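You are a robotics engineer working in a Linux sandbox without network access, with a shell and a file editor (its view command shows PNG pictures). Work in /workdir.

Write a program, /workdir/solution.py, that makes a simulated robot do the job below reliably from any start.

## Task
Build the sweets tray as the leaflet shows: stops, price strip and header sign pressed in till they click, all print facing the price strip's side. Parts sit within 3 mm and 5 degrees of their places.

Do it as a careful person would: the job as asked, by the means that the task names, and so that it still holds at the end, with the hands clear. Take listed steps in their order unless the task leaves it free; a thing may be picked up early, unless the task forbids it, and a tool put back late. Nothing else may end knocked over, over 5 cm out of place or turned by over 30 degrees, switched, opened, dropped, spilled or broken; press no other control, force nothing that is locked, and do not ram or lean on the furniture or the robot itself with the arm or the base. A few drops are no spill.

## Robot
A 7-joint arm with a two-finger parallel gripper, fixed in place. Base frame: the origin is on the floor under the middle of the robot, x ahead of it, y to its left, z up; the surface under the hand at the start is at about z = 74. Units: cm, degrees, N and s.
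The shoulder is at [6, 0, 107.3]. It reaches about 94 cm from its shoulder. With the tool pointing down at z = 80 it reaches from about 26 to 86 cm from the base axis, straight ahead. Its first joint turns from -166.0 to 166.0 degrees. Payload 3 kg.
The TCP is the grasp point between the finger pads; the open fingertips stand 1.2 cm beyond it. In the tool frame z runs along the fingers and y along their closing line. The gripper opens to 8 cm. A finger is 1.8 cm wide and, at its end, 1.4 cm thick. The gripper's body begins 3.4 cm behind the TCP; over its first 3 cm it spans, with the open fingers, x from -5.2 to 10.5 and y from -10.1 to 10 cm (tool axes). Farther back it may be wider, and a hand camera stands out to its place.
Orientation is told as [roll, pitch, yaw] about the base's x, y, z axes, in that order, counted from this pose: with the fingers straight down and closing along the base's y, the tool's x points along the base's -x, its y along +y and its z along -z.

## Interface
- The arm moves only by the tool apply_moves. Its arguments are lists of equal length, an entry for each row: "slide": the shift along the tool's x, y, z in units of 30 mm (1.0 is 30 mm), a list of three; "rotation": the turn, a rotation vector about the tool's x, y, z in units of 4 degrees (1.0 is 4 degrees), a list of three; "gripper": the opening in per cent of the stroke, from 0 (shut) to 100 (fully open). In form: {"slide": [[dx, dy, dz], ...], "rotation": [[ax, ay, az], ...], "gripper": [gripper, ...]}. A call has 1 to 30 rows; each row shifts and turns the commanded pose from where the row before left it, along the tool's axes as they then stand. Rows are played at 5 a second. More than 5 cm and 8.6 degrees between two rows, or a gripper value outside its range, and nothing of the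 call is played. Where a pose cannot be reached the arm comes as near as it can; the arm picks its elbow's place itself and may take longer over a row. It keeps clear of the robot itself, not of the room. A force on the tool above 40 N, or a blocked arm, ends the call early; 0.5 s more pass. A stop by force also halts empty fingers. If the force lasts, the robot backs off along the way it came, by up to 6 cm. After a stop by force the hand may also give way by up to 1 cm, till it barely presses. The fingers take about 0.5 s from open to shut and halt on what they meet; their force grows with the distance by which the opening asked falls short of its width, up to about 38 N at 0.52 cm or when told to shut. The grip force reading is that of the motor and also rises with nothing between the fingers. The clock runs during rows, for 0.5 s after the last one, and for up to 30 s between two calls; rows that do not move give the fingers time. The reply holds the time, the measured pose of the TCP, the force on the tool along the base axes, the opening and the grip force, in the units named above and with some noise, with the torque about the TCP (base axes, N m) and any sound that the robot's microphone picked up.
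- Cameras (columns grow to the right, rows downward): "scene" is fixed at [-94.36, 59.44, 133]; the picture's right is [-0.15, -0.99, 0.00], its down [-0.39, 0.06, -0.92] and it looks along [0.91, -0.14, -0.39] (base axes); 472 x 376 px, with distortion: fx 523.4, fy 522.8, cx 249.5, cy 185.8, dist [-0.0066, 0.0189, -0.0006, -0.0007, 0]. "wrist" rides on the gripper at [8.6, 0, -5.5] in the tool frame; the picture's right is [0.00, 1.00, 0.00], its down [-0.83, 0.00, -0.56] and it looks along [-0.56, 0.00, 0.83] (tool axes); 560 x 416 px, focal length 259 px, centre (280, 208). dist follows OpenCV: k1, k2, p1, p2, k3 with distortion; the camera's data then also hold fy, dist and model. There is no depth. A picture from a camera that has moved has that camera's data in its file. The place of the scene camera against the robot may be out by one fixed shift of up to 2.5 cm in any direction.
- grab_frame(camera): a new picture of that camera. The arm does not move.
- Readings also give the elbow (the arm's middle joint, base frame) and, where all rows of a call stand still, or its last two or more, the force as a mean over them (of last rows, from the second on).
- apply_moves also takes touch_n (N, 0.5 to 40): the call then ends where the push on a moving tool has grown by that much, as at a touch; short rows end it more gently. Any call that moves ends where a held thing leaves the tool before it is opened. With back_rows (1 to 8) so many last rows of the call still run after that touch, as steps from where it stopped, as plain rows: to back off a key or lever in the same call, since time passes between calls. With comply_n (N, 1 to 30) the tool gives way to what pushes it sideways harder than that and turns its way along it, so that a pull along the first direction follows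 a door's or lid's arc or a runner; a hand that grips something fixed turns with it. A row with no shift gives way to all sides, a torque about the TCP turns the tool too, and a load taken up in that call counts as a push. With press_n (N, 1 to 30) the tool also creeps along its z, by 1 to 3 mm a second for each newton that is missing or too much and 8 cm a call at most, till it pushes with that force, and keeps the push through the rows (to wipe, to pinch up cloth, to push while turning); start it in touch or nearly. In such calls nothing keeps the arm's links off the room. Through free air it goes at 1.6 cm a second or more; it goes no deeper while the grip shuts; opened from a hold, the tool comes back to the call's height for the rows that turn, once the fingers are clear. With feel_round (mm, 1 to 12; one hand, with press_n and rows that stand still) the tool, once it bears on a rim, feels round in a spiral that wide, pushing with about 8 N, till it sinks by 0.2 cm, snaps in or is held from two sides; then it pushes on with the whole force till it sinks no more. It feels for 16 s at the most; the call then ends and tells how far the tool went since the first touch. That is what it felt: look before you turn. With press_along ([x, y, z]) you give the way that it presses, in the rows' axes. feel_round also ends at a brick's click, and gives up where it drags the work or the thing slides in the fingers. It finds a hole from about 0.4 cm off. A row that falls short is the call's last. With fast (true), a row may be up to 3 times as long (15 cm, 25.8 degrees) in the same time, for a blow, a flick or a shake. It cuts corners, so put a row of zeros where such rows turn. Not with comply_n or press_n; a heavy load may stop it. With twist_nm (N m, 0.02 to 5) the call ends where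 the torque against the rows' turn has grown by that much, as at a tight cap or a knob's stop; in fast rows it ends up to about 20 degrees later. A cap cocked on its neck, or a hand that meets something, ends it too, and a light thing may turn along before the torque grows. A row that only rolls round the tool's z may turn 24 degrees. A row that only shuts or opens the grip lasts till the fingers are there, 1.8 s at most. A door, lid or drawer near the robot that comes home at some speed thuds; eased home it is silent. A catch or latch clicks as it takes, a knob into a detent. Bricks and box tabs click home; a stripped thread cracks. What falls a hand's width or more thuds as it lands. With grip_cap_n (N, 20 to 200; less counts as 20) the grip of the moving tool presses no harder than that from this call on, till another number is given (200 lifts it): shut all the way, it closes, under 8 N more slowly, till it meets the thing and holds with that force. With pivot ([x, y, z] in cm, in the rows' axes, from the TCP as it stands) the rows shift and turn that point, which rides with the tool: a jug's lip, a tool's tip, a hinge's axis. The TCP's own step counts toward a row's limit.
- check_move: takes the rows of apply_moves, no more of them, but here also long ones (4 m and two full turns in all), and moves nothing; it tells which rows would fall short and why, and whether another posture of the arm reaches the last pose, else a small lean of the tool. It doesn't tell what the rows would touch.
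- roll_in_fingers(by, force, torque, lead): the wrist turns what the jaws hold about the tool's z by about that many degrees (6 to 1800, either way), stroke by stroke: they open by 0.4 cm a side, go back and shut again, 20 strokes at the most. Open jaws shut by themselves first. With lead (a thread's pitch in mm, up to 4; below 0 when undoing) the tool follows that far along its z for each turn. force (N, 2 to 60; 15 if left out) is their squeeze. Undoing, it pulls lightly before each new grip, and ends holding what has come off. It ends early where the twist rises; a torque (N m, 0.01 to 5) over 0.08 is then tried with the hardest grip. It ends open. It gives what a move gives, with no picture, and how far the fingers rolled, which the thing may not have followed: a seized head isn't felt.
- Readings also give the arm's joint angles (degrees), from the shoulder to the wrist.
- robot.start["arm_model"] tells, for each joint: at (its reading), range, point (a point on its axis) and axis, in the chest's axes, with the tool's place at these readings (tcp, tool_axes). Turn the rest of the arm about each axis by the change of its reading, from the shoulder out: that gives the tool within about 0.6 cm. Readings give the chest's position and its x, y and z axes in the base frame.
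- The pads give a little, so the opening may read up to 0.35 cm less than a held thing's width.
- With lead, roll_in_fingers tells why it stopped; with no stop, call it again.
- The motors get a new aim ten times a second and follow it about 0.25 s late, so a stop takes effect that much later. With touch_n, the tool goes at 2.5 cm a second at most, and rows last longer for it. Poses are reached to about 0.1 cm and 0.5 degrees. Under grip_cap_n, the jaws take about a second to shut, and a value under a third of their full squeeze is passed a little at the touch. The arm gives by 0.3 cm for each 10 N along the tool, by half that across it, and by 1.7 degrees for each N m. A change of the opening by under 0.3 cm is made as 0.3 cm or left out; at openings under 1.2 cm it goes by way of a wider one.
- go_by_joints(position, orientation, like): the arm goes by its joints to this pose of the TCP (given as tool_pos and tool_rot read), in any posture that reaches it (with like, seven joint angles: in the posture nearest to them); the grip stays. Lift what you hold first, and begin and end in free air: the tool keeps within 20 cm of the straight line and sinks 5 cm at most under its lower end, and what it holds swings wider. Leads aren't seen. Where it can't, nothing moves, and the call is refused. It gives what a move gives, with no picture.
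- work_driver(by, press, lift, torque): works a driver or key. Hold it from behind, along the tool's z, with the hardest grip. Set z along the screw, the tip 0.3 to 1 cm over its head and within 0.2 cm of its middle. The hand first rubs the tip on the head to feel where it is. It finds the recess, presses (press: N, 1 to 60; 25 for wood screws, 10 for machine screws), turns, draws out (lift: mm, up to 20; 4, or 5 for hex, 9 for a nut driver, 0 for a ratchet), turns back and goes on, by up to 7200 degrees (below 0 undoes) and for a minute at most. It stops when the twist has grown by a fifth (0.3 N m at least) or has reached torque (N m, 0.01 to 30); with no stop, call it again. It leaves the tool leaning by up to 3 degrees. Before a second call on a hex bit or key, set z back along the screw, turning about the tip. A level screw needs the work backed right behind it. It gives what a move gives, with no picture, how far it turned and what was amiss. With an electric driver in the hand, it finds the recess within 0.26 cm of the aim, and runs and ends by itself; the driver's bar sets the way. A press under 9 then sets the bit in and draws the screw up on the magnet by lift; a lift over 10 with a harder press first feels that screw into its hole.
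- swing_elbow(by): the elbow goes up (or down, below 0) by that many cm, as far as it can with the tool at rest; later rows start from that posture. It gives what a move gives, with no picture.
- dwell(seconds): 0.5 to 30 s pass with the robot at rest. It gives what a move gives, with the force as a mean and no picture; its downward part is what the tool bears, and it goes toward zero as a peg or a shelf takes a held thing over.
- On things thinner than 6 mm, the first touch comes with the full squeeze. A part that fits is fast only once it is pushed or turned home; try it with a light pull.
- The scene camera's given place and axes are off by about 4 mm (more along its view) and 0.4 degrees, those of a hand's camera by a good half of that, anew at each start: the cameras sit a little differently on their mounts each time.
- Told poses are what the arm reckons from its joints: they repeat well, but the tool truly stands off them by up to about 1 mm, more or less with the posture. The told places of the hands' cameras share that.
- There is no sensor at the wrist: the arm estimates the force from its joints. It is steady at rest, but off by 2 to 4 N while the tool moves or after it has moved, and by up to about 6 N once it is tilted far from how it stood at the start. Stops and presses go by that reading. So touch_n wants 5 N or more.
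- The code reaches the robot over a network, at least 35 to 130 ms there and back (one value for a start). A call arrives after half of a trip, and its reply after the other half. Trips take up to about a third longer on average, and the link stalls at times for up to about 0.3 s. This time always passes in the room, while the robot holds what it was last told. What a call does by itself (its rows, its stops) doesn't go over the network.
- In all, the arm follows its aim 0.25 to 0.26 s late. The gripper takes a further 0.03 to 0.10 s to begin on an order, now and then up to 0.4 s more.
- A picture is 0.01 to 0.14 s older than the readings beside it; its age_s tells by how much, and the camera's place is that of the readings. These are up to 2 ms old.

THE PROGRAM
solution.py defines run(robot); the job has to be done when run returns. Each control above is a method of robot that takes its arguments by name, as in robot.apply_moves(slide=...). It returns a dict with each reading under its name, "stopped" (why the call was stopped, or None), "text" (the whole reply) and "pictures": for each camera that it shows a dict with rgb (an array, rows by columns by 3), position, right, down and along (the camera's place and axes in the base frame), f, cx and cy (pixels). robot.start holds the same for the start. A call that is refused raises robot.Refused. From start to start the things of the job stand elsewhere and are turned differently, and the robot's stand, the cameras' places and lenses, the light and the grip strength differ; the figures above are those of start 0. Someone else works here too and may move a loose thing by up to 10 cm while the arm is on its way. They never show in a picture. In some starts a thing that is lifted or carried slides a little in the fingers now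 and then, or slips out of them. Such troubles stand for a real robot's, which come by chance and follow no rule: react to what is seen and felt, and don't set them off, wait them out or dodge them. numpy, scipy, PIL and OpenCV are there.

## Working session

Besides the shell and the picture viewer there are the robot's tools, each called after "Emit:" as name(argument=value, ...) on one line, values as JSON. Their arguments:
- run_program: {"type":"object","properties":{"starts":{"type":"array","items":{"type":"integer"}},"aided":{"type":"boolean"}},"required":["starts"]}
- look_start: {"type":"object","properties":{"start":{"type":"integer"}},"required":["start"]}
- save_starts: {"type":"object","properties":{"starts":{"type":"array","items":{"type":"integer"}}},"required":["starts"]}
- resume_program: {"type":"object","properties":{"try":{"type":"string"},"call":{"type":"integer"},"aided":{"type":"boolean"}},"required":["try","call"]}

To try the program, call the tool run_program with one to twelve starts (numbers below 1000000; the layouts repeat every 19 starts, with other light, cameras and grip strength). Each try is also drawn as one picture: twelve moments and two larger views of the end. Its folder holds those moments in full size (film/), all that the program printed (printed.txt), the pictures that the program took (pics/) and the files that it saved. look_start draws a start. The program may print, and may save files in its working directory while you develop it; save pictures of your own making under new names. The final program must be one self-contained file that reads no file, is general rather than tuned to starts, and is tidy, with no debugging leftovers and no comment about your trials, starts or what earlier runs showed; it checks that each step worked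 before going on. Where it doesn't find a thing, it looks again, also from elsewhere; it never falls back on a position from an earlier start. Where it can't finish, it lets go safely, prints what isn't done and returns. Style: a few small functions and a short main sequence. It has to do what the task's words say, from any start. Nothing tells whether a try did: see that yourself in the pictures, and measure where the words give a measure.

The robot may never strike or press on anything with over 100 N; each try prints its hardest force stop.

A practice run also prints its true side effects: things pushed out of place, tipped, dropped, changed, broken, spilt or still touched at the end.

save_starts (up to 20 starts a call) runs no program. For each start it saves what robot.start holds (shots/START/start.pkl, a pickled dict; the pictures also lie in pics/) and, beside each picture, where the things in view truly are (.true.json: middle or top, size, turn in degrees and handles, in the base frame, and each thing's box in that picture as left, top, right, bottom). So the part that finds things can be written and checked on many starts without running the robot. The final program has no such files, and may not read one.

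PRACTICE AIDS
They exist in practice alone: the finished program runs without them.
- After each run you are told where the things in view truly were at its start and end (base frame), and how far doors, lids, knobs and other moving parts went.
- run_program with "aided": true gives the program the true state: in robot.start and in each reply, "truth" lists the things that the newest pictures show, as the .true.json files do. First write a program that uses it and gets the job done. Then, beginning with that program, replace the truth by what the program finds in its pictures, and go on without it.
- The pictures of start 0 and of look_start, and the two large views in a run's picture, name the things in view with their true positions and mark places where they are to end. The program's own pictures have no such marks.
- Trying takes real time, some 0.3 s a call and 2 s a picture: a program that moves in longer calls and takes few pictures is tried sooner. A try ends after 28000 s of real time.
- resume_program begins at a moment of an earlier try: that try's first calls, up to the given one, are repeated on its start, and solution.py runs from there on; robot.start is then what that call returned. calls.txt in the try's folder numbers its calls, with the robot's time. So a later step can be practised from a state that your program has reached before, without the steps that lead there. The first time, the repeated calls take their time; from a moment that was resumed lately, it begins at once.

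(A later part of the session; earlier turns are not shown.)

```bash
cd /workdir && cat src/b_wfind.py src/c_arm.py
```

```text
# ---------------------------------------------------------------- finding things

# Hues as (log red/green, log blue/green) against the table top, and the brightness bands of the greys.
HUES = [("wood", 0, 0), ("plain", -0.12, 0.22), ("blue", -0.35, 0.58), ("teal", -0.65, 0.27),
        ("green", -0.45, -0.14), ("green", -0.8, -0.28), ("yellow", 0.05, -0.5), ("yellow", 0.08, -1.2),
        ("orange", 0.32, -0.06), ("orange", 0.5, -0.45), ("orange", 0.68, -0.9), ("red", 0.7, 0.25),
        ("red", 1.2, 0.3), ("purple", 0.12, 0.8)]
GREYS = {"white": (-0.3, 9), "grey": (-1.1, 0.2), "black": (-9, -0.35)}
PAINTS = {"base": "white", "leaflet": "white", "header": "purple", "strip": "red", "narrow rail": "black",
          "wide rail": "grey", "pusher": "orange", "carton": "orange", "stop": "teal", "yellow tag": "yellow",
          "green tag": "green", "blue tag": "blue", "divider": "white"}
COUNTS = {"pusher": 3, "stop": 3, "divider": 4}
# Where a thing shows its paint, if not all over.
PATCHES = {"leaflet": Shape([block(42, 2, 0, 0.5, 0, 1.3)], step=0.8), "carton": Shape([block(20, 0.4, 7, 9.5)])}
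CELL, CORNER, GRID = 0.5, np.array([-30.0, -90.0]), (300, 400)


def tints(image):
    logs = np.log(image.clip(0) + 8)
    return np.stack([logs[..., 0] - logs[..., 1], logs[..., 2] - logs[..., 1], logs.mean(-1)], -1)


def table_tint(views):
    """The tint of the wooden top, against which all colours are judged."""
    pixels, tint = np.concatenate([tints(view.image[::4, ::4]).reshape(-1, 3) for view in views]), [0.17, -0.3]
    for _ in range(4):
        tint = np.median(pixels[np.linalg.norm(pixels[:, :2] - tint[:2], axis=1) < 0.1], 0)
    return tint


def sort_paints(image, wood):
    """A mask of the picture for each paint."""
    red, blue, light = np.moveaxis(tints(image) - wood, -1, 0)
    nearest = np.argmin([(red - a) ** 2 + (blue - b) ** 2 for _, a, b in HUES], 0)
    masks = {name: np.isin(nearest, [k for k, hue in enumerate(HUES) if hue[0] == name]) for name, _, _ in HUES}
    masks.update({name: masks["plain"] & (light > low) & (light < high) for name, (low, high) in GREYS.items()})
    masks["black"] |= masks["wood"] & (light < -0.9)
    masks["any"] = masks["black"] | ~masks["wood"]
    return masks


def cells_of(points):
    index = ((points[..., :2] - CORNER) / CELL).round().astype(int).clip(0, np.array(GRID) - 1)
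    return index[..., 0], index[..., 1]


def explained(view, paint, known):
    """A mask of the picture where the hand or a known thing may account for that paint."""
    return view.covered([t for t in known if paint in (PAINTS[t.name], "any", *GREYS)], hand=True)


def votes(views, paint, known, heights):
    """For each cell over the table, the share of the pictures in which it lies before that paint."""
    tally = np.zeros((len(heights), *GRID, 2), np.float32)
    for view in views:
        taken = explained(view, paint, known)
        hit = view.paints[paint] & ~taken
        counts = np.dstack([hit, hit | ~(taken | view.covered(known))]).astype(np.float32)
        lens = np.c_[[view.focal, 0, 0], [0, view.focal, 0], np.r_[view.centre, 1]] @ inv(view.pose)[:3]
        for layer, height in zip(tally, heights):
            plane = np.array([[0, CELL, CORNER[0]], [CELL, 0, CORNER[1]], [0, 0, TABLE + height], [0, 0, 1]])
            layer += cv2.warpPerspective(counts, lens @ plane, GRID[::-1], flags=cv2.INTER_LINEAR | cv2.WARP_INVERSE_MAP)
    return tally[..., 0] / (tally[..., 1] + 0.4)


def table_top(views):
    """A mask of the cells that lie on the table."""
    wood = cv2.morphologyEx((votes(views, "wood", [], [0])[0] > 0.55).astype(np.uint8), cv2.MORPH_OPEN, np.ones((7, 7)))
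    outlines = [c for c in cv2.findContours(wood, cv2.RETR_EXTERNAL, cv2.CHAIN_APPROX_SIMPLE)[0] if cv2.contourArea(c) > 600]
    return cv2.fillConvexPoly(np.zeros(GRID, np.uint8), cv2.convexHull(np.concatenate(outlines)), 1) > 0


def stencil(shape, rest):
    """Points of a resting shape that should show its paint, points round it that should not, and their weights.

    The points round it lie below the table: they are looked up in a last layer, the least vote of each column.
    """
    random = np.random.default_rng(0)
    point, _, m, n = shape.edges.swapaxes(0, 1)
    inner = np.r_[point - 0.2 * unit(m + n), (shape.skin - 0.15 * shape.normals)[~shape.printed][::4]]
    inner = random.choice(apply(rest, inner[shape.distance(inner) < 0]), 160)
    wide = (apply(rest, shape.corners)[:, None] * [1, 1, 0] + disc(1.0, 0, 0, -CELL, 8)).reshape(-1, 3)
    ring = wide[ConvexHull(wide[:, :2]).vertices]
    outer = np.concatenate([spread(a, b, 0.3) for a, b in zip(ring, np.roll(ring, 1, 0))])
    return np.r_[inner, random.choice(outer, 100)], np.repeat([1 / 160, -0.7 / 100], [160, 100])


def rate(volume, points, weights, cells, yaws):
    """How well the stencil matches at each yaw in each of the cells."""
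    layer = np.floor(points[:, 2] / CELL).astype(int) % len(volume)
    scores = []
    for yaw in yaws:
        x, y = (apply(turn(Z, yaw), points)[:, :2] / CELL).round().astype(int).T
        index = (cells @ [GRID[1], 1])[:, None] + (layer * GRID[0] + x) * GRID[1] + y
        scores.append(volume.take(index, mode="clip") @ weights)
    return np.array(scores)


def peaks(volume, shape, rest):
    """The likeliest places of a resting shape in the votes, as (score, pose), each up to four ways round."""
    points, weights = stencil(shape, rest)
    stride = 1 if shape.radius < 15 else 2
    cells = np.argwhere(cv2.dilate(volume[:-1].max(0), np.ones((3, 3)))[::stride, ::stride] > 0.4) * stride
    rough, found = rate(volume, points[::2], weights[::2], cells, range(0, 360, 9)).max(0), []
    for _ in range(4):
        if len(cells) and rough.max() > 0.2:
            best = cells[rough.argmax()]
            rough[np.linalg.norm(cells - best, axis=1) < 8] = 0
            near, yaws = best + box(range(-5, 6), range(-5, 6), [0])[:, :2].astype(int), np.arange(0, 360, 2)
            scores = rate(volume, points, weights, near, yaws)
            left = scores.max(1)
            while left.max() > 0.75 * scores.max() > 0:
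                k = left.argmax()
                found.append((left[k], shift(CORNER + CELL * near[scores[k].argmax()], TABLE) @ turn(Z, yaws[k]) @ rest))
                left[np.abs((yaws - yaws[k] + 180) % 360 - 180) < 70] = -1
    return found


def resting_guesses(thing, views, known, area):
    """Likely poses of a thing that stands on the table or, if it is a stop, lies there."""
    patch = PATCHES.get(thing.name, thing.shape)
    rests = [np.eye(4)] + [rest for rest in patch.rests if thing.kind == "stop" and rest[2, 1] > 0.9]
    heights = np.arange(CELL / 2, patch.high[2] + 1, CELL)
    volume = votes(views, "any" if thing.riders else PAINTS[thing.name], known, heights)
    volume = np.concatenate([volume * area, volume.min(0, keepdims=True)])
    found = sorted((peak for rest in rests for peak in peaks(volume, patch, rest)), key=lambda peak: -peak[0])
    return [pose for score, pose in found[:24] if score > 0.75 * found[0][0]]


def overlap_meter(thing, views, known):
    """A function that tells, for many turns and middles of the thing, how much of its paint each accounts for."""
    shape, paint, maps = thing.shape, PAINTS[thing.name], []
    index = np.random.default_rng(0).choice(np.flatnonzero(~shape.printed), 100)
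    skin, normals = (shape.skin[index] - shape.middle).astype(np.float32), shape.normals[index].astype(np.float32)
    for view in views:
        alike = [t for t in known if PAINTS[t.name] == paint or {PAINTS[t.name], paint} <= set(GREYS)]
        gain = np.where(view.paints[paint], ~view.covered(alike, hand=True), -1).astype(np.float32)
        maps.append((np.pad(cv2.blur(gain, (3, 3))[::2, ::2], 1), np.pad(view.depth(known), 1)))

    def overlap(turns, middles):
        axes, middles = turns.as_matrix().astype(np.float32), middles.astype(np.float32)
        points = skin @ axes.swapaxes(1, 2) + middles[:, None]
        total = -len(views) * (points[..., 2] < TABLE - 0.2).sum(1).astype(float)
        for view, (gain, depth) in zip(views, maps):
            eye = view.pose.astype(np.float32)
            local = (points - eye[:3, 3]) @ eye[:3, :3]
            pixels = (local[..., :2] / local[..., 2:].clip(1) * view.focal + view.centre.astype(np.float32)) / 2 + 1.5
            at = tuple(pixels[..., 1 - k].astype(int).clip(0, size - 1) for k, size in enumerate(gain.shape))
            facing = (np.einsum("nd,ndk->nk", unit(eye[:3, 3] - middles), axes) @ normals.T).clip(0)
            total += (facing * gain[at] * (local[..., 2] < depth[at] + 0.3)).sum(1)
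        return total
    return overlap


def tumbled_guesses(thing, views, known, area):
    """Likely poses of a part that may lie anyhow: random ones, bred till they cover its paint in the pictures."""
    random, overlap = np.random.default_rng(len(known)), overlap_meter(thing, views, known)
    volume = votes(views, PAINTS[thing.name], known, np.arange(0.5, 11)) * area
    layer, *cell = np.unravel_index(random.choice(volume.size, 24000, p=unit_sum(volume.ravel() ** 4.0)), volume.shape)
    middles = np.c_[CORNER + CELL * np.transpose(cell), TABLE + 0.5 + layer]
    turns = Rotation.from_quat(random.normal(size=(len(middles), 4)))
    best = np.argsort(-overlap(turns, middles))[:160]
    turns, middles = turns[best], middles[best]
    for scale in np.geomspace(1.5, 0.12, 14):
        parent = np.repeat(np.arange(len(middles)), 30)
        noise = random.normal(size=(len(parent), 6)) * (random.random((len(parent), 6)) < 0.5) * scale
        noise[::30] = 0
        arms = np.hypot(*(np.roll(thing.shape.high - thing.shape.low, k) / 2 for k in (1, 2)))
        turns, middles = turns[parent] * Rotation.from_rotvec(noise[:, 3:] / arms), middles[parent] + turns[parent].apply(noise[:, :3])
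        scores = overlap(turns, middles).reshape(-1, 30)
        best = (30 * np.arange(len(scores)) + scores.argmax(1))[np.argsort(-scores.max(1))[:int(0.88 * len(scores))]]
        turns, middles = turns[best], middles[best]
    poses = []
    for rotation, middle in zip(turns, middles):
        pose = shift(middle) @ turn(rotation.as_rotvec(degrees=True)) @ shift(-thing.shape.middle)
        if all(np.greater(apart(pose, other), (0.8, 12)).any() for other in poses):
            poses.append(pose)
    return poses[:14]


def unit_sum(weights):
    return (weights + 1e-12) / (weights + 1e-12).sum()


def flips(shape, pose):
    """The pose turned half round each of the shape's axes."""
    return [pose @ about(shape.middle, turn(axis, 180)) for axis in (X, Y, Z)]


def evidence(thing, views, scene):
    """The shares of the thing's faces and edges that the pictures bear out.

    The edges are judged for each of its axes apart, and the worst counts.
    """
    painted, lines, scene = [np.zeros(0)], np.zeros((2, 3)), scene + thing.group
    for view, part in itertools.product(views, thing.group):
        index = view.edges(part, scene)
        points, faces = view.faces(part, scene)
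        if len(index) > 3 and len(faces) > 3:
            column, row = view.project(points).round().astype(int).T
            own, shaded = (view.paints[paint][row, column] for paint in (PAINTS[part.name], "black"))
            painted.append(np.where(shaded & ~own, 0.5, own != part.shape.printed[faces]))
            _, slope, offset, contrast = view.measure(part, index, 0.25)
            slack = np.maximum(0.8, 0.08 * np.linalg.norm(slope, axis=1))
            match = (contrast / 10).clip(0, 1) * np.exp(-0.5 * (offset / slack) ** 2)
            lines += np.array([match, np.ones(len(match))]) @ (unit(slope) @ thing.pose[:3, :3]) ** 2
    painted = np.concatenate(painted)
    return painted.sum() / (len(painted) + 1), ((lines[0] + lines[0].sum() / (lines[1].sum() + 1)) / (lines[1] + 1)).min()


def stands_out(thing, views, scene):
    """The share of the pixels round the thing that are not of its paint."""
    rim = []
    for view in views:
        inner = cv2.dilate(view.covered(thing.group).astype(np.uint8), np.ones((3, 3)))
        ring = (cv2.dilate(inner, np.ones((7, 7))) > inner) & ~explained(view, PAINTS[thing.name], scene)
        rim.append(~view.paints[PAINTS[thing.name]][ring])
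    return np.concatenate(rim + [[False, True]]).mean()


def showing(thing, view, scene):
    """How well a picture shows the thing: the share of it in plain sight, less with distance."""
    share = np.mean([len(view.edges(part, scene)) / len(part.shape.edges) for part in thing.group[:3]])
    return share * 30 / max(20, np.linalg.norm(view.pose[:3, 3] - thing.middle))


Fit = collections.namedtuple("Fit", "score paint edges pose")


def fit(thing, pose, views, scene, give, reaches=REACHES, frame=None):
    """Tries the thing in a pose: aligns it to the pictures that show it best, and judges the outcome."""
    before = pose if thing.pose is None else thing.pose
    thing.put(pose)
    if len(views) > 5:
        views = sorted(views, key=lambda view: -showing(thing, view, scene))[:5]
    align([thing], views, scene, give, reaches, frame)
    paint, edges = evidence(thing, views, scene)
    outcome = Fit(paint + edges + stands_out(thing, views, scene), paint, edges, thing.pose)
    thing.put(before)
    return outcome


def best_of(fits):
    return max(fits, key=lambda outcome: outcome.score, default=None)


def sunk(shape, pose, scene):
    """How deep a shape in this pose reaches into the table or into one of the things."""
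    points = apply(pose, shape.cloud)
    return max([TABLE - points[:, 2].min()] + [-t.shape.distance(apply(inv(t.pose), points)).min() for t in scene])


def settled(shape, pose):
    """The nearest pose in which the shape rests on the bare table."""
    rest = max(shape.rests, key=lambda rest: rest[2, :3] @ pose[2, :3])
    level = turn(Rotation.align_vectors([Z], [pose[:3, :3] @ rest[2, :3]])[0].as_rotvec(degrees=True))
    pose = about(apply(pose, shape.middle), level) @ pose
    return shift(0, 0, TABLE - apply(pose, shape.corners)[:, 2].min()) @ pose


def detect(thing, views, known, area, hints=None):
    """Looks in an area for the thing, apart from the known ones. Gives its pose, or None.

    With hints, a list of poses that are worth a try, it may lie anyhow.
    """
    reaches = REACHES * (2.6 if thing.name in PATCHES or thing.riders else 1.3)
    fits = [fit(thing, pose, views, known, ON_TABLE, reaches) for pose in resting_guesses(thing, views, known, area)]
    if hints is not None:
        fits += [fit(thing, pose, views, known, NUDGED) for pose in hints]
        free = [fit(thing, pose, views, known, FREE) for pose in hints + tumbled_guesses(thing, views, known, area)]
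        free = [fit(thing, f.pose, views, known, FREE) for f in sorted(free, key=lambda f: -f.score)[:5]]
        free += [fit(thing, pose, views, known, FREE) for pose in flips(thing.shape, best_of(free).pose)]
        for outcome in free:
            flat = settled(thing.shape, outcome.pose)
            if np.less(apart(flat, outcome.pose), (1.0, 15)).all():
                fits.append(fit(thing, flat, views, known, ON_TABLE))
            fits.append(outcome._replace(score=outcome.score - 0.1))
        fits = [outcome for outcome in fits if sunk(thing.shape, outcome.pose, known) < 0.4]
    best = best_of(f for f in fits if thing.name in PATCHES or f.paint > 0.55 and f.edges > 0.22)
    log('  detect', thing.name, len(fits), best and np.array(best[:3]))  #dev
    return best and best.pose

# ---------------------------------------------------------------- the arm

DOWN = np.diag([-1.0, 1.0, -1.0, 1.0])
SHOULDER = np.array([6.0, 0.0, 0.0])
TOUCH, FIRM = 7, 15
STRIDE = 1.5


def pose_from(place):
    """The tool's pose at (bearing, radius, height, lean, side lean, spin) round the shoulder."""
    bearing, radius, height, lean, side_lean, spin = place
    return (shift(SHOULDER) @ turn(Z, bearing) @ shift(radius, 0, height)
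            @ turn([side_lean, -lean, 0]) @ turn(Z, spin) @ DOWN)


def place_from(poses):
    """The reverse of pose_from, with the spin in the range of the last joint."""
    x, y, height = np.moveaxis(poses[..., :3, 3] - SHOULDER, -1, 0)
    bearing = np.arctan2(y, x)
    rest = Rotation.from_rotvec(-bearing[..., None] * Z) * Rotation.from_matrix((poses @ DOWN)[..., :3, :3])
    _, _, qz, qw = np.moveaxis(rest.as_quat(), -1, 0)
    spin = (np.degrees(2 * np.arctan2(qz, qw)) + 135) % 360 - 135
    swing = (rest * Rotation.from_rotvec(-spin[..., None] * Z, degrees=True)).as_rotvec(degrees=True)
    return np.stack([np.degrees(bearing), np.hypot(x, y), height, -swing[..., 1], swing[..., 0], spin], -1)


def line(a, b, step=1.0):
    """Poses along the straight way from a to b, without a."""
    distance, angle = apart(a, b)
    count = int(max(distance, angle / 2) / step) + 1
    return [shift((b - a)[:3, 3] * k / count) @ a @ turn(rotvec(inv(a) @ b), k / count)
            for k in range(1, count + 1)]


def sweep(a, b, inward):
    """Poses along the way round the shoulder from a to b, bent inward by so many cm."""
    start, end = place_from(a), place_from(b)
    change = np.abs(end - start)
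    length = max(np.hypot(change[0] * 1.3, change[1] + 2.5 * abs(inward)), change[[0, 3, 4, 5]].sum() / 2)
    return np.array([pose_from(start + (end - start) * part - [0, inward * np.sin(np.pi * part), 0, 0, 0, 0])
                     for part in np.linspace(0, 1, int(length / STRIDE) + 2)])


class Joints:
    """The arm's kinematics, for many poses at once."""

    def __init__(self, start):
        model, chest = start["arm_model"], np.array(start["chest position"])
        self.zero, self.points = np.array(model["at"]), np.array(model["point"]) + chest
        self.axes, (self.low, self.high) = unit(np.array(model["axis"])), np.array(model["range"]).T
        self.tool = shift(model["tcp"] + chest)
        self.tool[:3, :3] = Rotation.from_matrix(np.array(model["tool_axes"]).T).as_matrix()

    def forward(self, angles):
        """The tool's poses, and a point on each joint's axis and its direction."""
        chain, points, axes = np.tile(np.eye(4), (len(angles), 1, 1)), [], []
        for point, axis, change in zip(self.points, self.axes, (angles - self.zero).T):
            points.append(chain[:, :3, :3] @ point + chain[:, :3, 3])
            axes.append(chain[:, :3, :3] @ axis)
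            link = np.tile(np.eye(4), (len(angles), 1, 1))
            link[:, :3, :3] = Rotation.from_rotvec(change[:, None] * axis, degrees=True).as_matrix()
            link[:, :3, 3] = point - link[:, :3, :3] @ point
            chain = chain @ link
        return chain @ self.tool, np.stack(points, 1), np.stack(axes, 1)

    def solve(self, poses):
        """Joint angles with the elbow up, and whether they reach the poses."""
        bearing, radius, _, _, _, spin = place_from(poses).T
        angles = np.tile([0.0, 20.0, 0.0, 110.0, 0.0, 45.0, 0.0], (len(poses), 1))
        angles[:, 0], angles[:, 3], angles[:, 6] = bearing, 190 - 1.6 * radius, -spin
        weights = np.array([1, 1, 0.3, 1, 1, 1, 1])
        for _ in range(16):
            tool, points, axes = self.forward(angles)
            error = np.c_[(poses - tool)[:, :3, 3] / 30, np.radians(rotvec(poses @ inv(tool)))]
            jacobian = np.concatenate([np.cross(axes, tool[:, None, :3, 3] - points) / 30, axes], 2) * weights[:, None]
            gram = jacobian.swapaxes(1, 2) @ jacobian + 1e-3 * np.eye(6)
            step = np.degrees(jacobian @ np.linalg.solve(gram, error[..., None]))[..., 0] * weights
            angles += step / np.maximum(1, np.abs(step).max(1, keepdims=True) / 25)
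        return angles, np.abs(error).max(1) < 2e-3

    def slack(self, poses):
        """By how many degrees each pose stays clear of the joints' limits and of a flat wrist or elbow."""
        angles, reached = self.solve(np.array(poses))
        low = np.maximum(self.low + 3, [-999, -999, -999, 30, -120, 8, -999])
        high = np.minimum(self.high - 3, [999, 999, 999, 999, 120, 999, 999])
        return np.where(reached, np.minimum(angles - low, high - angles).min(1), -99)


class Arm:
    """Plays tool poses as rows and keeps the newest readings."""

    def __init__(self, robot):
        self.robot, self.reading, self.opening, self.clicks = robot, robot.start, 8.0, 0

    @property
    def pose(self):
        pose = shift(self.reading["tool_pos"])
        pose[:3, :3] = Rotation.from_euler("xyz", self.reading["tool_rot"], degrees=True).as_matrix()
        return pose @ DOWN

    @property
    def width(self):
        return self.reading["width"]

    def call(self, control, **arguments):
        try:
            self.reading = getattr(self.robot, control)(**arguments)
        except self.robot.Refused as refusal:
            raise Trouble(f"{control} was refused: {refusal}")
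        self.clicks += any(sound in self.reading["text"].partition("heard")[2] for sound in ("snap", "click"))

    def play(self, poses, **options):
        """Runs through the poses, a row for each. Tells why it stopped early, if it did."""
        steps = [inv(a) @ b for a, b in zip([self.pose] + poses, poses)]
        for first in range(0, len(steps), 30):
            rows = steps[first:first + 30]
            self.call("apply_moves", slide=[(row[:3, 3] / 3).tolist() for row in rows],
                      rotation=[(rotvec(row) / 4).tolist() for row in rows],
                      gripper=[float(np.clip(self.opening / 8 * 100, 0, 100))] * len(rows), **options)
            if self.reading["stopped"]:
                return self.reading["stopped"]
        return None

    def follow(self, poses, pace=4.0, **options):
        """Follows a close-set way at up to pace cm a row, with a soft start and end."""
        poses = [self.pose] + poses
        gaps = [apart(a, b) for a, b in zip(poses, poses[1:])]
        run = np.cumsum([0] + [max(distance / pace, angle / 7.5) + 1e-6 for distance, angle in gaps])
        speeds = np.minimum(1, 0.4 * np.arange(1, int(run[-1] + 3) + 1))
        marks = np.cumsum(np.minimum(speeds, speeds[::-1]))
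        rows = []
        for index in np.interp(marks * run[-1] / marks[-1], run, np.arange(len(run))):
            k = min(int(index), len(poses) - 2)
            a, b, part = poses[k], poses[k + 1], index - k
            rows.append(shift((b - a)[:3, 3] * part) @ a @ turn(rotvec(inv(a) @ b), part))
        return self.play(rows + rows[-1:], **options)

    def go(self, goal, pace=2.0, **options):
        return self.follow(line(self.pose, goal), pace, **options)

    def lift(self, height, pace=2.0, **options):
        return self.go(shift(0, 0, height) @ self.pose, pace, **options)

    def feel(self, waypoints, pace=0.5, touch=TOUCH):
        """Feels its way through the poses, with a rest at each. Tells whether it met something."""
        rows = [row for a, b in zip([self.pose] + waypoints, waypoints) for row in line(a, b, pace) + [b]]
        return bool(self.play(rows, touch_n=touch))

    def lower(self, goal, *onward, **options):
        """Gets exactly above the goal, then feels its way down to it and onward."""
        return self.feel([shift(0, 0, (self.pose - goal)[2, 3]) @ goal, goal, *onward], **options)

    def aim(self, goal, point):
        """Goes to the goal; what the wrist then still lacks of its turn is made up for at a point of the tool."""
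        for _ in range(3):
            if abs(rotvec(goal @ inv(self.pose))[2]) > 0.22:
                self.play([goal] * 2)
        return shift(apply(goal, point) - apply(self.pose, point)) @ self.pose

    def feel_round(self):
        """Searches for a slot with the held part, which bears on its rim."""
        self.play([self.pose] * 4, press_n=FIRM, feel_round=3, press_along=(-self.pose[2, :3]).tolist())
        log('  feel round', self.reading['contact_force'], self.reading['text'].split('\n')[12:])  #dev

    def ease(self):
        """Takes a downward push off the tool."""
        if self.reading["contact_force"][2] > TOUCH:
            self.lift(0.03 * self.reading["contact_force"][2], 0.3)

    def grip(self, opening):
        self.opening = opening
        self.play([self.pose] * 3)

    def raise_elbow(self):
        """Undoes the sideways drift of the elbow."""
        if abs(self.reading["joint angles"][2]) > 15:
            self.call("swing_elbow", by=20)
```

```bash
cd /workdir && cat src/d_plan.py src/e_bench.py
```

```text
# ---------------------------------------------------------------- grips and room for the hand

TIP = box((-0.95, 0.95), (0, 1.4), (-0.45, 1.22))
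STEM = np.r_[box((-0.95, 0.95), (0, 1.4), [-0.45]), box((-1.05, 1.05), (0, 2.55), (-2.2, -3.5))]
CAMERA = np.array([[x, y, z] for x, z in ((9.56, -4.9), (10.96, -6.9), (7.5, -6.2), (9.0, -8.6)) for y in (-2, 2)])
BODY = Shape([np.r_[box((-2.0, 2.0), (-9.4, 9.4), [-3.4]), box((-2.3, 2.3), (-10.1, 10.1), [-4.3]),
                    box((-3.2, 3.2), (-10.3, 10.3), (-7, -10.5))],
              CAMERA, box((0, 9), (-1.2, 1.2), (-7, -9)), box((-5.3, 0), (-2.5, 2.5), (-4.5, -10.5)),
              np.r_[disc(5.2, 0, 0, -10.5), disc(5.6, 0, 0, -26)]], step=2.0)
JAW = Shape([TIP, STEM], step=1.0)
PAD = box(np.linspace(-0.9, 0.9, 10), [0], np.linspace(-0.5, 1.2, 10))
BACK = shift(0, 0, -6.5)


def mirrored(places, axis):
    return np.unique(np.r_[places, np.multiply(places, 1 - 2 * axis)] + 0.0, axis=0)


# Where each part can be pinched: the closing axis, the width there, and places for the TCP.
PINCHES = {
    "wide rail": [(Y, 4.1, mirrored(box((2.2, 4.8, 9.2, 11.9), [0], (1.6, 2.0, -0.3)), X)),
                  (Z, 1.58, mirrored(box((2.2, 11.9), (-1.5, 1.5), [0.79]), X))],
    "narrow rail": [(Y, 2.0, mirrored(box((2.2, 4.8, 9.2, 11.9), [0], (2.0, -0.3)), X)),
                    (Z, 1.58, mirrored(box((2.2, 11.9), (-0.9, 0.9), [0.79]), X))],
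    "strip": [(Y, 2.2, mirrored(box((0, 3.5, 7, 12.1), [0], (2.1, 2.35, -0.2)), X)),
              (Z, 1.78, mirrored(box((3.5, 11.9), (-0.8, 0.8), [0.89]), X))],
    "pusher": [(Y, 0.54, box((-1, 0, 1), [3.0], [5.15])), (X, 3.95, box([0], [3.0], (3.2, 4.6))),
               (X, 2.4, np.r_[box([0], (-5.3, -3, -1, 5.6), [1.9]), box([0], (-5.3, 0), [0.5])]),
               (Z, 1.7, box((-0.8, 0.8), (-3.5, -0.5), [0.85]))],
    "divider": [(X, 0.3, mirrored(box([0], (0, 2, 4, 5.4), (4.2, 5.3)), Y)),
                (Z, 0.8, box((-1.93, -1.65, 1.65, 1.93), (-3.3, 0, 3.3), [0.4]))],
    "stop": [(Y, 0.33, box((-1.5, 0, 1.5), [0], [3.6])),
             (X, 5.0, mirrored([[0, 1.33, 3.2], [0, 0.87, 1.0], [0, 1.12, 1.0], [0, 1.26, 2.2], [0, 0, 3.3]], Y))],
    "tag": [(X, 4.6, box([0], (-1.1, 0, 1.1), (0.6, 1.8, 3.2))), (Y, 1.2, box((-1.3, 0, 1.3), [0], (0.6, 1.8, 3.0))),
            (Z, 3.6, box((-1.2, 0, 1.2), (-1.1, 1.1), [1.8]))],
    "header": [(Y, 0.42, np.r_[box((-5, -2.5, 0, 2.5, 5), [0], [9.4]), box((-5.3, 5.3), [0], (4.5, 7))]),
               (Z, 1.4, box((-4.8, 0, 4.8), (-1.85, -1.55, 1.55, 1.85), [0.7]))],
}
SYMMETRIC = ("narrow rail", "divider", "stop", "strip")
SQUARE = (0, 0)
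SKEWS = [(side * spin, side * tip) for side in (-1, 1) for spin, tip in ((11, 0), (22, 0), (0, 12), (0, 22), (18, 18))]
NEVER = 1e3
Grips = collections.namedtuple("Grips", "poses widths weakness")
Move = collections.namedtuple("Move", "cost thing grip skew goal")


def fingers_gap(points, opening):
    """How far points in the tool's frame lie from the fingers."""
    return JAW.distance(np.c_[points[:, 0], np.abs(points[:, 1]) - opening / 2, points[:, 2]]).min(initial=9)


def list_grips(kind):
    """All grips on a kind of part: the tool's poses in the part's frame, the widths, and costs for a weak hold."""
    shape, grips = SHAPES[kind], []
    for axis, width, places in PINCHES[kind]:
        across = turn(np.cross(Y, axis), 90) @ DOWN
        for place, angle in itertools.product(places, range(-176 + 10 * int(axis[2]), 180, 16)):
            for pose in (shift(place) @ turn(axis, angle) @ across @ turn(Z, flip) for flip in (0, 180)):
                pads = [shape.distance(apply(pose, PAD + side * (width / 2 - 0.05) * Y)) < 0 for side in (-1, 1)]
                touch, points = min(pad.mean() for pad in pads), apply(inv(pose), shape.cloud)
                if touch > 0.025 and fingers_gap(points, width + 0.2) > 0.03 and BODY.distance(points).min() > 0.5:
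                    lever = np.linalg.norm(((place - shape.middle) * (1 - axis))[:2])
                    grips.append((pose, width, 0.3 / np.sqrt(touch) + 0.2 * lever))
    return Grips(*map(np.array, zip(*grips)))


def skewed(tools, skew):
    """The tool poses turned about their TCPs by two angles: round the vertical, and along their closing lines."""
    turned, axes = tools.copy(), skew[0] * Z + skew[1] * unit(np.cross(Z, tools[..., :3, 1]))
    turned[..., :3, :3] = Rotation.from_rotvec(axes, degrees=True).as_matrix() @ tools[..., :3, :3]
    return turned


def cloud_of(things):
    return np.concatenate([apply(thing.pose, thing.shape.cloud) for thing in things] + [np.zeros((0, 3))])


def near(points, centre, reach):
    return points[((points - centre) ** 2).sum(1) < reach ** 2]


def heights_of(tools, openings):
    """How high the fingers and the hand's body stay above the table at these tool poses."""
    up, level = tools[:, 2, :3], tools[:, 2, 3] - TABLE
    fingers = (np.c_[up[:, 0], -np.abs(up[:, 1]), up[:, 2]] @ JAW.corners.T).min(1) - np.abs(up[:, 1]) * openings / 2
    return level + fingers, level + (up @ BODY.corners.T).min(1)


def gaps_at(tool, opening, obstacles):
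    """How far the fingers and the hand's body stay from the obstacles at a tool pose."""
    points = apply(inv(tool), obstacles)
    points = points[((points > BODY.low - 2) & (points < np.r_[BODY.high[:2], 1.3] + 2)).all(1)]
    return fingers_gap(near(points, 0, opening / 2 + 6), opening), BODY.distance(points).min(initial=9)


def covered_up(shape, pose, obstacles, depth=0.2):
    """Whether an obstacle is in the way of a part that rises from this pose."""
    points = near(obstacles, apply(pose, shape.middle), shape.radius + 5)
    return any(shape.distance(apply(inv(pose), points - rise * Z)).min(initial=9) < -depth for rise in (0.7, 1.5, 3, 5))


def least_opening(width, skew=SQUARE):
    return np.clip(width + (0.6 if skew == SQUARE else 3.2), 1.3, 8.0)


def terrain(obstacles, margin):
    """The height of the table and the obstacles on it over each cell, widened by the margin."""
    heights = np.full(GRID, TABLE, np.float32)
    np.maximum.at(heights, cells_of(obstacles), obstacles[:, 2])
    return cv2.dilate(heights, cv2.getStructuringElement(cv2.MORPH_ELLIPSE, (2 * round(margin / CELL) + 1,) * 2))


class Planner:
    """Chooses grips that suit both ends of a move, and ways between them."""

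    def __init__(self, joints):
        self.joints = joints
        self.grips = {kind: list_grips(kind) for kind in PINCHES}

    def costs(self, tools, openings, obstacles):
        """What each tool pose costs: its lean, and want of room and of reach; NEVER if it cannot be."""
        costs, openings = np.full(len(tools), NEVER), np.broadcast_to(openings, len(tools))
        lean, tilt = np.degrees(np.arccos(np.clip(-tools[:, 2, 2], -1, 1))), np.abs(tools[:, 2, 1])
        fingers, body = heights_of(tools, openings)
        index = np.flatnonzero((lean < 70) & (tilt < 0.75) & (fingers > 0.08) & (body > 0.35))
        if len(index):
            passed = np.r_[tools[index], shift(0, 0, 9) @ tools[index], tools[index] @ BACK]
            slack = self.joints.slack(passed).reshape(3, -1).min(0)
            for k, slack in zip(index[slack > 0], slack[slack > 0]):
                points = near(obstacles, tools[k, :3, 3], 30)
                beside, above = gaps_at(tools[k], openings[k], points)
                if beside > 0.08 and above > 0.35 and min(gaps_at(tools[k] @ BACK, openings[k], points)) > 0.08:
                    costs[k] = (lean[k] / 25 + max(0, 15 - slack) / 8 + 4 * max(0, 0.7 - beside) + max(0, 1.5 - above))
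        return costs

    def grip_costs(self, thing, pose, others, skew=SQUARE):
        """What each grip costs on the thing in this pose. Fingers that come askew turn the part as they shut."""
        grips, obstacles = self.grips[thing.kind], cloud_of(others + [thing] * any(skew))
        if covered_up(thing.shape, pose, cloud_of(t for t in others if not t.seated and t.name != "base")):
            return np.full(len(grips.poses), NEVER)
        tools = skewed(pose @ grips.poses, skew)
        costs = self.costs(tools, least_opening(grips.widths, skew), obstacles) + grips.weakness + np.hypot(*skew) / 10
        for k in np.flatnonzero(costs < NEVER) if any(skew) else ():
            turned = tools[k] @ inv(grips.poses[k])
            if sunk(thing.shape, turned, []) > 0.25 or covered_up(thing.shape, turned, cloud_of(others), -0.2):
                costs[k] = NEVER
        return costs

    def first_move(self, thing, goals, stages, others, skews=(SQUARE,)):
        """The first move of the cheapest way to one of the goals, by the stages if need be."""
        picks = np.array([self.grip_costs(thing, thing.pose, others, skew) for skew in skews])
        if picks.min() >= NEVER or not goals:
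            return Move(NEVER, thing, None, SQUARE, None)
        table = np.array([self.grip_costs(thing, pose, others) for pose in goals + stages])
        hops = np.array([(row + table).min(1) + 3 for row in table])
        rest = np.where(np.arange(len(table)) < len(goals), 0, NEVER)
        for _ in range(3):
            rest = np.minimum(rest, (hops + rest).min(1))
        total = picks.min(0) + table + rest[:, None] + 3
        goal, grip = np.unravel_index(total.argmin(), total.shape)
        return Move(total.min(), thing, grip, skews[picks[:, grip].argmin()], (goals + stages)[goal])

    def drag_for(self, thing, others, table):
        """A pose of the shut fingertips on a low face of the part, and a shift towards more room and reach."""
        shape, obstacles = thing.shape, cloud_of(others)
        tops = apply(thing.pose, shape.skin[shape.normals @ thing.pose[2, :3] > 0.9])
        under = apply(inv(thing.pose), tops[:, None] + disc(0.5, 0, 0, -0.12, 6))
        tops = tops[(tops[:, 2] < TABLE + 2.2) & (shape.distance(under).max(1) < 0)]
        if not len(tops):
            return None
        tops, bearing = tops[::len(tops) // 40 + 1], place_from(shift(thing.middle) @ DOWN)[0]
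        hands = np.array([pose_from([bearing, 0, 0, lean, 0, spin]) for lean in (0, 16, 32, 45) for spin in (0, 90, 180, -90)])
        tips = np.r_[TIP, TIP * [1, -1, 1]] @ hands[:, :3, :3].swapaxes(1, 2)
        hands[:, :3, 3] = [-tip[tip[:, 2] < tip[:, 2].min() + 0.1].mean(0) for tip in tips]
        tools = np.array([shift(top + 0.4 * Z) @ hand for top in tops for hand in hands])
        costs = self.costs(tools, 0, cloud_of(others + [thing]))
        costs += np.repeat(np.linalg.norm(tops - thing.middle, axis=1), len(hands))
        tool, drags = tools[costs.argmin()], []
        for offset in disc(5, 0, 0, 0, 12) if costs.min() < NEVER else ():
            goal = shift(offset) @ thing.pose
            gaps = [shape.distance(apply(inv(shift(offset * part) @ thing.pose), obstacles)).min() for part in (0, 0.3, 0.6, 1)]
            if (min(gaps) > min(gaps[0], 0.5) - 0.1 and table[cells_of(apply(goal, shape.corners))].all()
                    and self.costs((shift(offset) @ tool)[None], 0, obstacles)[0] < NEVER):
                strain = abs(place_from(shift(offset + thing.middle) @ DOWN)[1] - 55) ** 2 / 100
                drags.append((min(self.grip_costs(thing, goal, others).min(), 15) + strain - min(gaps[-1], 5), offset))
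        return (shift(0, 0, -0.4) @ tool, min(drags, key=lambda drag: drag[0])[1]) if drags else None

    def way(self, start, goal, opening, obstacles, table, load=None):
        """A free way round the shoulder that ends as low over the goal as is safe.

        A load, given by its points in the tool's frame, is kept low and over bare table where it can be.
        """
        margin, floor, slope = (2.2, TABLE + 13, 0.2) if load is None else (2.0, TABLE, 0.7)
        ground, jaw = terrain(obstacles, margin), JAW.cloud + opening / 2 * Y
        carried = np.r_[jaw, jaw * [1, -1, 1]] if load is None else np.r_[jaw, jaw * [1, -1, 1], load]
        ways = []
        for inward in (0, 7, -7, 14, -14, 22):
            tools = sweep(start, goal, inward)
            needs = []
            for points in (carried, BODY.cloud):
                points = points @ tools[:, :3, :3].swapaxes(1, 2) + tools[:, None, :3, 3] * [1, 1, 0]
                needs.append((ground[cells_of(points)] - points[..., 2]).max(1) + margin)
            need = np.max(needs, 0)
            end = max(need[-1], goal[2, 3])
            need[0], need[-1] = max(need[0], start[2, 3]), end
            need[1:-1] = need[1:-1].clip(floor)
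            run = np.abs(np.subtract.outer(*[np.arange(len(tools))] * 2)) * STRIDE
            tools[:, 2, 3] = (need - slope * (run - 2.5).clip(0)).max(1)
            cost = len(tools) + 0.15 * (tools[:, 2, 3] - TABLE).sum()
            if load is not None:
                below = cells_of(tools[:, :3, :3] @ load.mean(0) + tools[:, :3, 3])
                cost += (terrain(obstacles, 4)[below] > TABLE).sum() + 8 * (~table[below]).sum()
            ways.append((cost, tools, shift(0, 0, end - goal[2, 3]) @ goal))
        for _, tools, end in sorted(ways, key=lambda way: way[0]):
            if self.joints.slack(np.r_[tools[1::2], [end]]).min() > -1:
                return line(start, tools[0]), list(tools[1:]), line(tools[-1], end)
        raise Trouble("no free way for the hand")


# ---------------------------------------------------------------- keeping track of the table

# The leaflet's steps: for each part its name, its seat's x and y on the base, and its height over the deck.
STEPS = [
    [("wide rail", 0, WIDE_Y, 0), ("narrow rail", 0, NARROW_Y, 0)],
    [("pusher", x, LANE_Y, 0) for x in LANES],
    [("divider", x, LANE_Y, 0) for x in WALLS],
    [("stop", x, STOP_Y, 0.5) for x in LANES],
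    [("strip", 0, STRIP_Y, 0)],
    [(f"{colour} tag", x, STRIP_Y, 0.8) for colour, x in zip(("yellow", "green", "blue"), LANES)],
    [("header", 0, HEADER_Y, 0.15)],
]
PLACES = sum(STEPS, [])
CLICKING = ("stop", "strip", "header")
POINTS = np.moveaxis(np.indices(GRID), 0, -1) * CELL + CORNER
RADII = np.linalg.norm(POINTS - SHOULDER[:2], axis=-1)


def seats_of(place):
    """The poses on the base that fill a place."""
    name, x, y, height = place
    return [shift(x, y, DECK + height) @ turn(Z, angle) for angle in ((0, 180) if name in SYMMETRIC else (0,))]


def along_table(thing, pose):
    """The pose nearest to the given one that the thing can get to by sliding and turning on the table."""
    slide = (apply(pose, thing.shape.middle) - thing.middle) * [1, 1, 0]
    return shift(slide) @ about(thing.middle, turn(Z, rotvec(pose @ inv(thing.pose))[2])) @ thing.pose


def borne_out(outcome):
    return outcome.paint + outcome.edges > 1.0 and outcome.edges > 0.45


class Bench:
    """Knows where the things are, and keeps that up to date with the hand camera."""

    def __init__(self, robot):
        self.arm, self.planner = Arm(robot), Planner(Joints(robot.start))
        self.lost = [Thing(name) for name in PAINTS for _ in range(COUNTS.get(name, 1))]
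        self.base, self.loose, self.sought, self.table = self.lost[0], [], set(), None
        self.held = self.hold = self.first_hold = self.sure = None

    def things(self, *but):
        return [thing for thing in self.base.group * (self.base not in self.lost) + self.loose if thing not in but]

    def obstacles(self):
        """Points of all things, also of lost ones where they were last."""
        return cloud_of(self.things() + [part for t in self.lost if t.pose is not None for part in t.group])

    def open(self, places):
        return [place for place in places if place not in [part.seated for part in self.base.riders]]

    def seat(self, thing, place, seat):
        self.forget(thing)
        self.base.riders[thing], thing.seated, thing.pose = seat, place, self.base.pose @ seat

    def forget(self, thing):
        self.lost, self.loose = ([other for other in group if other is not thing] for group in (self.lost, self.loose))
        self.base.riders.pop(thing, None)
        self.sought.discard(thing)
        thing.seated = None

    def lose(self, thing):
        log('LOST', thing.name)  #dev
        self.forget(thing)
        self.lost.append(thing)

    def found(self, thing, pose):
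        """Notes where a thing is; a part that sits in an open seat counts as seated."""
        self.forget(thing)
        thing.put(pose)
        self.loose += [thing] * (thing is not self.base)
        for place, seat in self.open_seats(thing):
            if np.less(apart(self.base.pose @ seat, pose), (0.35, 4)).all():
                self.seat(thing, place, seat)
        log('  found', thing.name, told(thing), thing.seated, wrong(thing))  #dev

    def open_seats(self, thing):
        places = self.open(PLACES) if self.base not in self.lost else []
        return [(place, seat) for place in places if place[0] == thing.name for seat in seats_of(place)]

    def travel(self, goal):
        """Brings the hand to the goal, or as low over it as is safe."""
        load = self.held and apply(self.hold, self.held.shape.cloud[::2])
        up, across, down = self.planner.way(self.arm.pose, goal, self.arm.opening, self.obstacles(), self.table, load)
        log('travel', np.round(place_from(goal)), 'top', round(max(p[2, 3] for p in across) - TABLE, 1), 'end', round(down[-1][2, 3] - goal[2, 3], 1))  #dev
        for poses, pace in ((up, 2.5), (across, 3.5 if self.held else 4.8), (down, 2.5)):
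            if np.greater(apart(self.arm.pose, poses[-1]), (0.6, 1.5)).any() and self.arm.follow(poses, pace):
                raise Trouble("the arm was stopped on its way")
        self.arm.raise_elbow()
        if np.greater(apart(self.arm.pose, down[-1]), (1.0, 3)).any():
            raise Trouble("the arm did not get to its pose")

    def snap(self):
        reply = self.arm.robot.grab_frame(camera="wrist")
        view = View(reply["pictures"]["wrist"], self.arm.pose, self.arm.width)
        keep(self, reply, view)  #dev
        return view

    def visit(self, places):
        """Takes a picture from each of the places (bearing, radius, height, spin) that the hand can get to."""
        views = []
        for bearing, radius, height, spin in places:
            goal = pose_from([bearing, radius, height, 0, 0, spin])
            if self.planner.joints.slack([goal])[0] > 0:
                self.travel(goal)
                views.append(self.snap())
        return views

    def overview(self, bearings):
        bearings = sorted(bearings, reverse=bool(place_from(self.arm.pose)[0] > np.mean(bearings)))
        return self.visit([(b, 36, 112, 0) for b in bearings] + [(b, 58, 110, 0) for b in bearings[::-1]])

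    def circle(self, point, height):
        """Pictures of a point from four sides."""
        bearing, radius = place_from(shift(point) @ DOWN)[:2]
        spins = sorted((-80, 0, 80, 170), reverse=bool(place_from(self.arm.pose)[5] > 45))
        return self.visit([(bearing, np.clip(radius - 2, 34, 76 - 0.3 * (height - 88)), height, spin) for spin in spins])

    def detect(self, thing, views, area, tumbled=True):
        """Looks for a lost thing in the pictures."""
        hints = [self.base.pose @ seat for _, seat in self.open_seats(thing)] + [thing.pose] * (thing.pose is not None)
        area = area & self.table & ((RADII < 100) | (thing.name == "carton"))
        pose = detect(thing, views, self.things(thing), area, hints if tumbled and thing.kind in PINCHES else None)
        if pose is not None:
            self.found(thing, pose)

    def survey(self):
        """Finds all things and calibrates the camera on them."""
        views = self.overview(range(-40, 86, 25))
        View.wood = table_tint(views)
        self.table = table_top(views)
        for thing in self.lost[:]:
            self.detect(thing, views, True, tumbled=False)
        if self.base not in self.lost:
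            views += self.circle(self.base.middle, 96)
        parts = [thing for thing in self.things() if thing.name not in PATCHES]
        align(parts, views, self.things(), ON_TABLE, np.r_[REACHES, REACHES[3:]], calibrate=True)
        log('mount', View.mount[:3, 3], rotvec(View.mount))  #dev

    def inspect(self, thing):
        """Finds out from close by, and from all sides, just how a part lies."""
        self.lose(thing)
        views = self.circle(thing.middle, thing.middle[2] + 13)
        self.track(views)
        self.detect(thing, views, np.linalg.norm(POINTS - thing.middle[:2], axis=-1) < thing.shape.radius + 4)

    def search(self, needed):
        """Looks for the parts that are newly lost or needed now: round where each was last, then everywhere."""
        for thing in [t for t in self.lost if t.name in needed or t.name not in PATCHES and t not in self.sought]:
            for wide in (False, True):
                if thing in self.lost and (wide or thing.pose is not None):
                    views = self.overview(range(-78, 123, 25)) if wide else self.circle(thing.middle, 102)
                    self.track(views)
                    self.detect(thing, views, wide or np.linalg.norm(POINTS - thing.middle[:2], axis=-1) < 25)
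                    if thing in self.loose:
                        self.inspect(thing)
            self.sought.update([thing] * (thing in self.lost))

    def track(self, views, wanted=None):
        """Updates the things that show well in the pictures; those that are gone count as lost."""
        for thing in self.things(*self.base.riders):
            scene = self.things(thing) + [self.held] * bool(self.held)
            good = [view for view in views if showing(thing, view, scene + [thing]) > (0.06 if thing is wanted else 0.25)]
            if good and thing.name not in PATCHES:
                outcome = fit(thing, thing.pose, good, scene, NUDGED)
                if thing is self.base:
                    steady = fit(thing, thing.pose, good, scene, UNTURNED, REACHES[3:])
                    outcome = steady if steady.edges > outcome.edges - 0.1 else outcome
                note(thing, outcome, showing(thing, good[0], scene + [thing]), thing is wanted)  #dev
                if borne_out(outcome):
                    thing.put(along_table(thing, outcome.pose))
                elif thing is wanted or outcome.paint + outcome.edges < 0.8:
                    self.lose(thing)

    def watch_load(self, view):
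        """Fits the held part to the picture, and looks further if it seems to have slid or swung in the fingers."""
        tool, scene, held = self.arm.pose, self.things(), self.held

        def attempt(drop, angle=None):
            start = shift(0, 0, -drop) @ tool @ self.first_hold
            if angle is not None:
                points = apply(start, held.shape.cloud)
                pinched = points[np.linalg.norm(apply(inv(tool), points)[:, ::2], axis=1).argmin()]
                start = about(pinched, turn(tool[:3, 1], angle)) @ start
            outcome = fit(held, start, [view], scene, IN_HAND if angle is None else SLIPPED, REACHES[2:], tool)
            doubt = 0.3 * (drop > 0) + 0.3 * (angle is not None) + 0.005 * apart(outcome.pose, tool @ self.first_hold)[1]
            return outcome._replace(score=outcome.score + outcome.edges - doubt)

        best = first = attempt(0)
        if best.edges < 0.85:
            best = best_of([best] + [attempt(drop) for drop in np.arange(0.2, 1.9, 0.2)])
        if best.edges < 0.6:
            angles = np.arange(-8, 9) * 20 / max(held.shape.radius, 4)
            best = best_of([best] + [attempt(drop, angle) for drop in (0, 0.6, 1.2) for angle in angles])
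        log('  in hand', offset(tool @ self.first_hold, best.pose, tool), np.array(first[:3]), ('SLID', np.array(best[:3])) if best is not first else '', 'w', self.arm.width, wrong(held, best.pose))  #dev
        held.pose, self.hold, self.sure = best.pose, inv(tool) @ best.pose, borne_out(best)
        if best is not first:
            self.first_hold = self.hold

    def look(self, wanted=None):
        """Takes a picture and updates what it shows, also how the held part sits in the hand."""
        view = self.snap()
        if self.held:
            self.watch_load(view)
        self.track([view], wanted)
        if wanted in self.lost:
            raise Trouble(f"the {wanted.name} is not where it was")
        return view

    def check(self, part, views):
        """Whether the pictures show a seated part in its seat, and the right way round."""
        outcome, turned = (fit(part, part.pose @ turn(Z, angle), views, self.things(part), NUDGED) for angle in (0, 180))
        log('  check', part.name, offset(part.pose, outcome.pose, part.pose), np.array(outcome[:3]), np.array(turned[:3]))  #dev
        backwards = part.name not in SYMMETRIC and turned.paint > outcome.paint + 0.1 and turned.edges > outcome.edges - 0.08
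        return borne_out(outcome) and np.less(apart(outcome.pose, part.pose), (0.3, 4)).all() and not backwards

    def stages(self, thing, rests):
        """Poses at free spots of the table in which the part could be set down."""
        free = np.ones(GRID, np.uint8)
        free[cells_of(self.obstacles())] = 0
        inside = cv2.distanceTransform(self.table.astype(np.uint8), cv2.DIST_L2, 3) * CELL
        room = np.minimum(cv2.distanceTransform(free, cv2.DIST_L2, 3) * CELL, 2 * (inside - 2)) - thing.shape.radius
        merit = (np.minimum(room, 11) - 0.3 * np.maximum(np.abs(RADII - 58) - 10, 0)
                 - 0.06 * np.linalg.norm(POINTS - thing.middle[:2], axis=-1))
        merit[(room < 1.5) | (np.abs(RADII - 56) > 18)] = -NEVER
        poses = []
        for _ in range(2):
            if merit.max() > -NEVER:
                spot = POINTS[np.unravel_index(merit.argmax(), GRID)]
                merit[np.linalg.norm(POINTS - spot, axis=-1) < 20] = -NEVER
                poses += [shift(spot, TABLE) @ turn(Z, yaw) @ rest for yaw in range(0, 360, 45) for rest in rests]
        return poses
```

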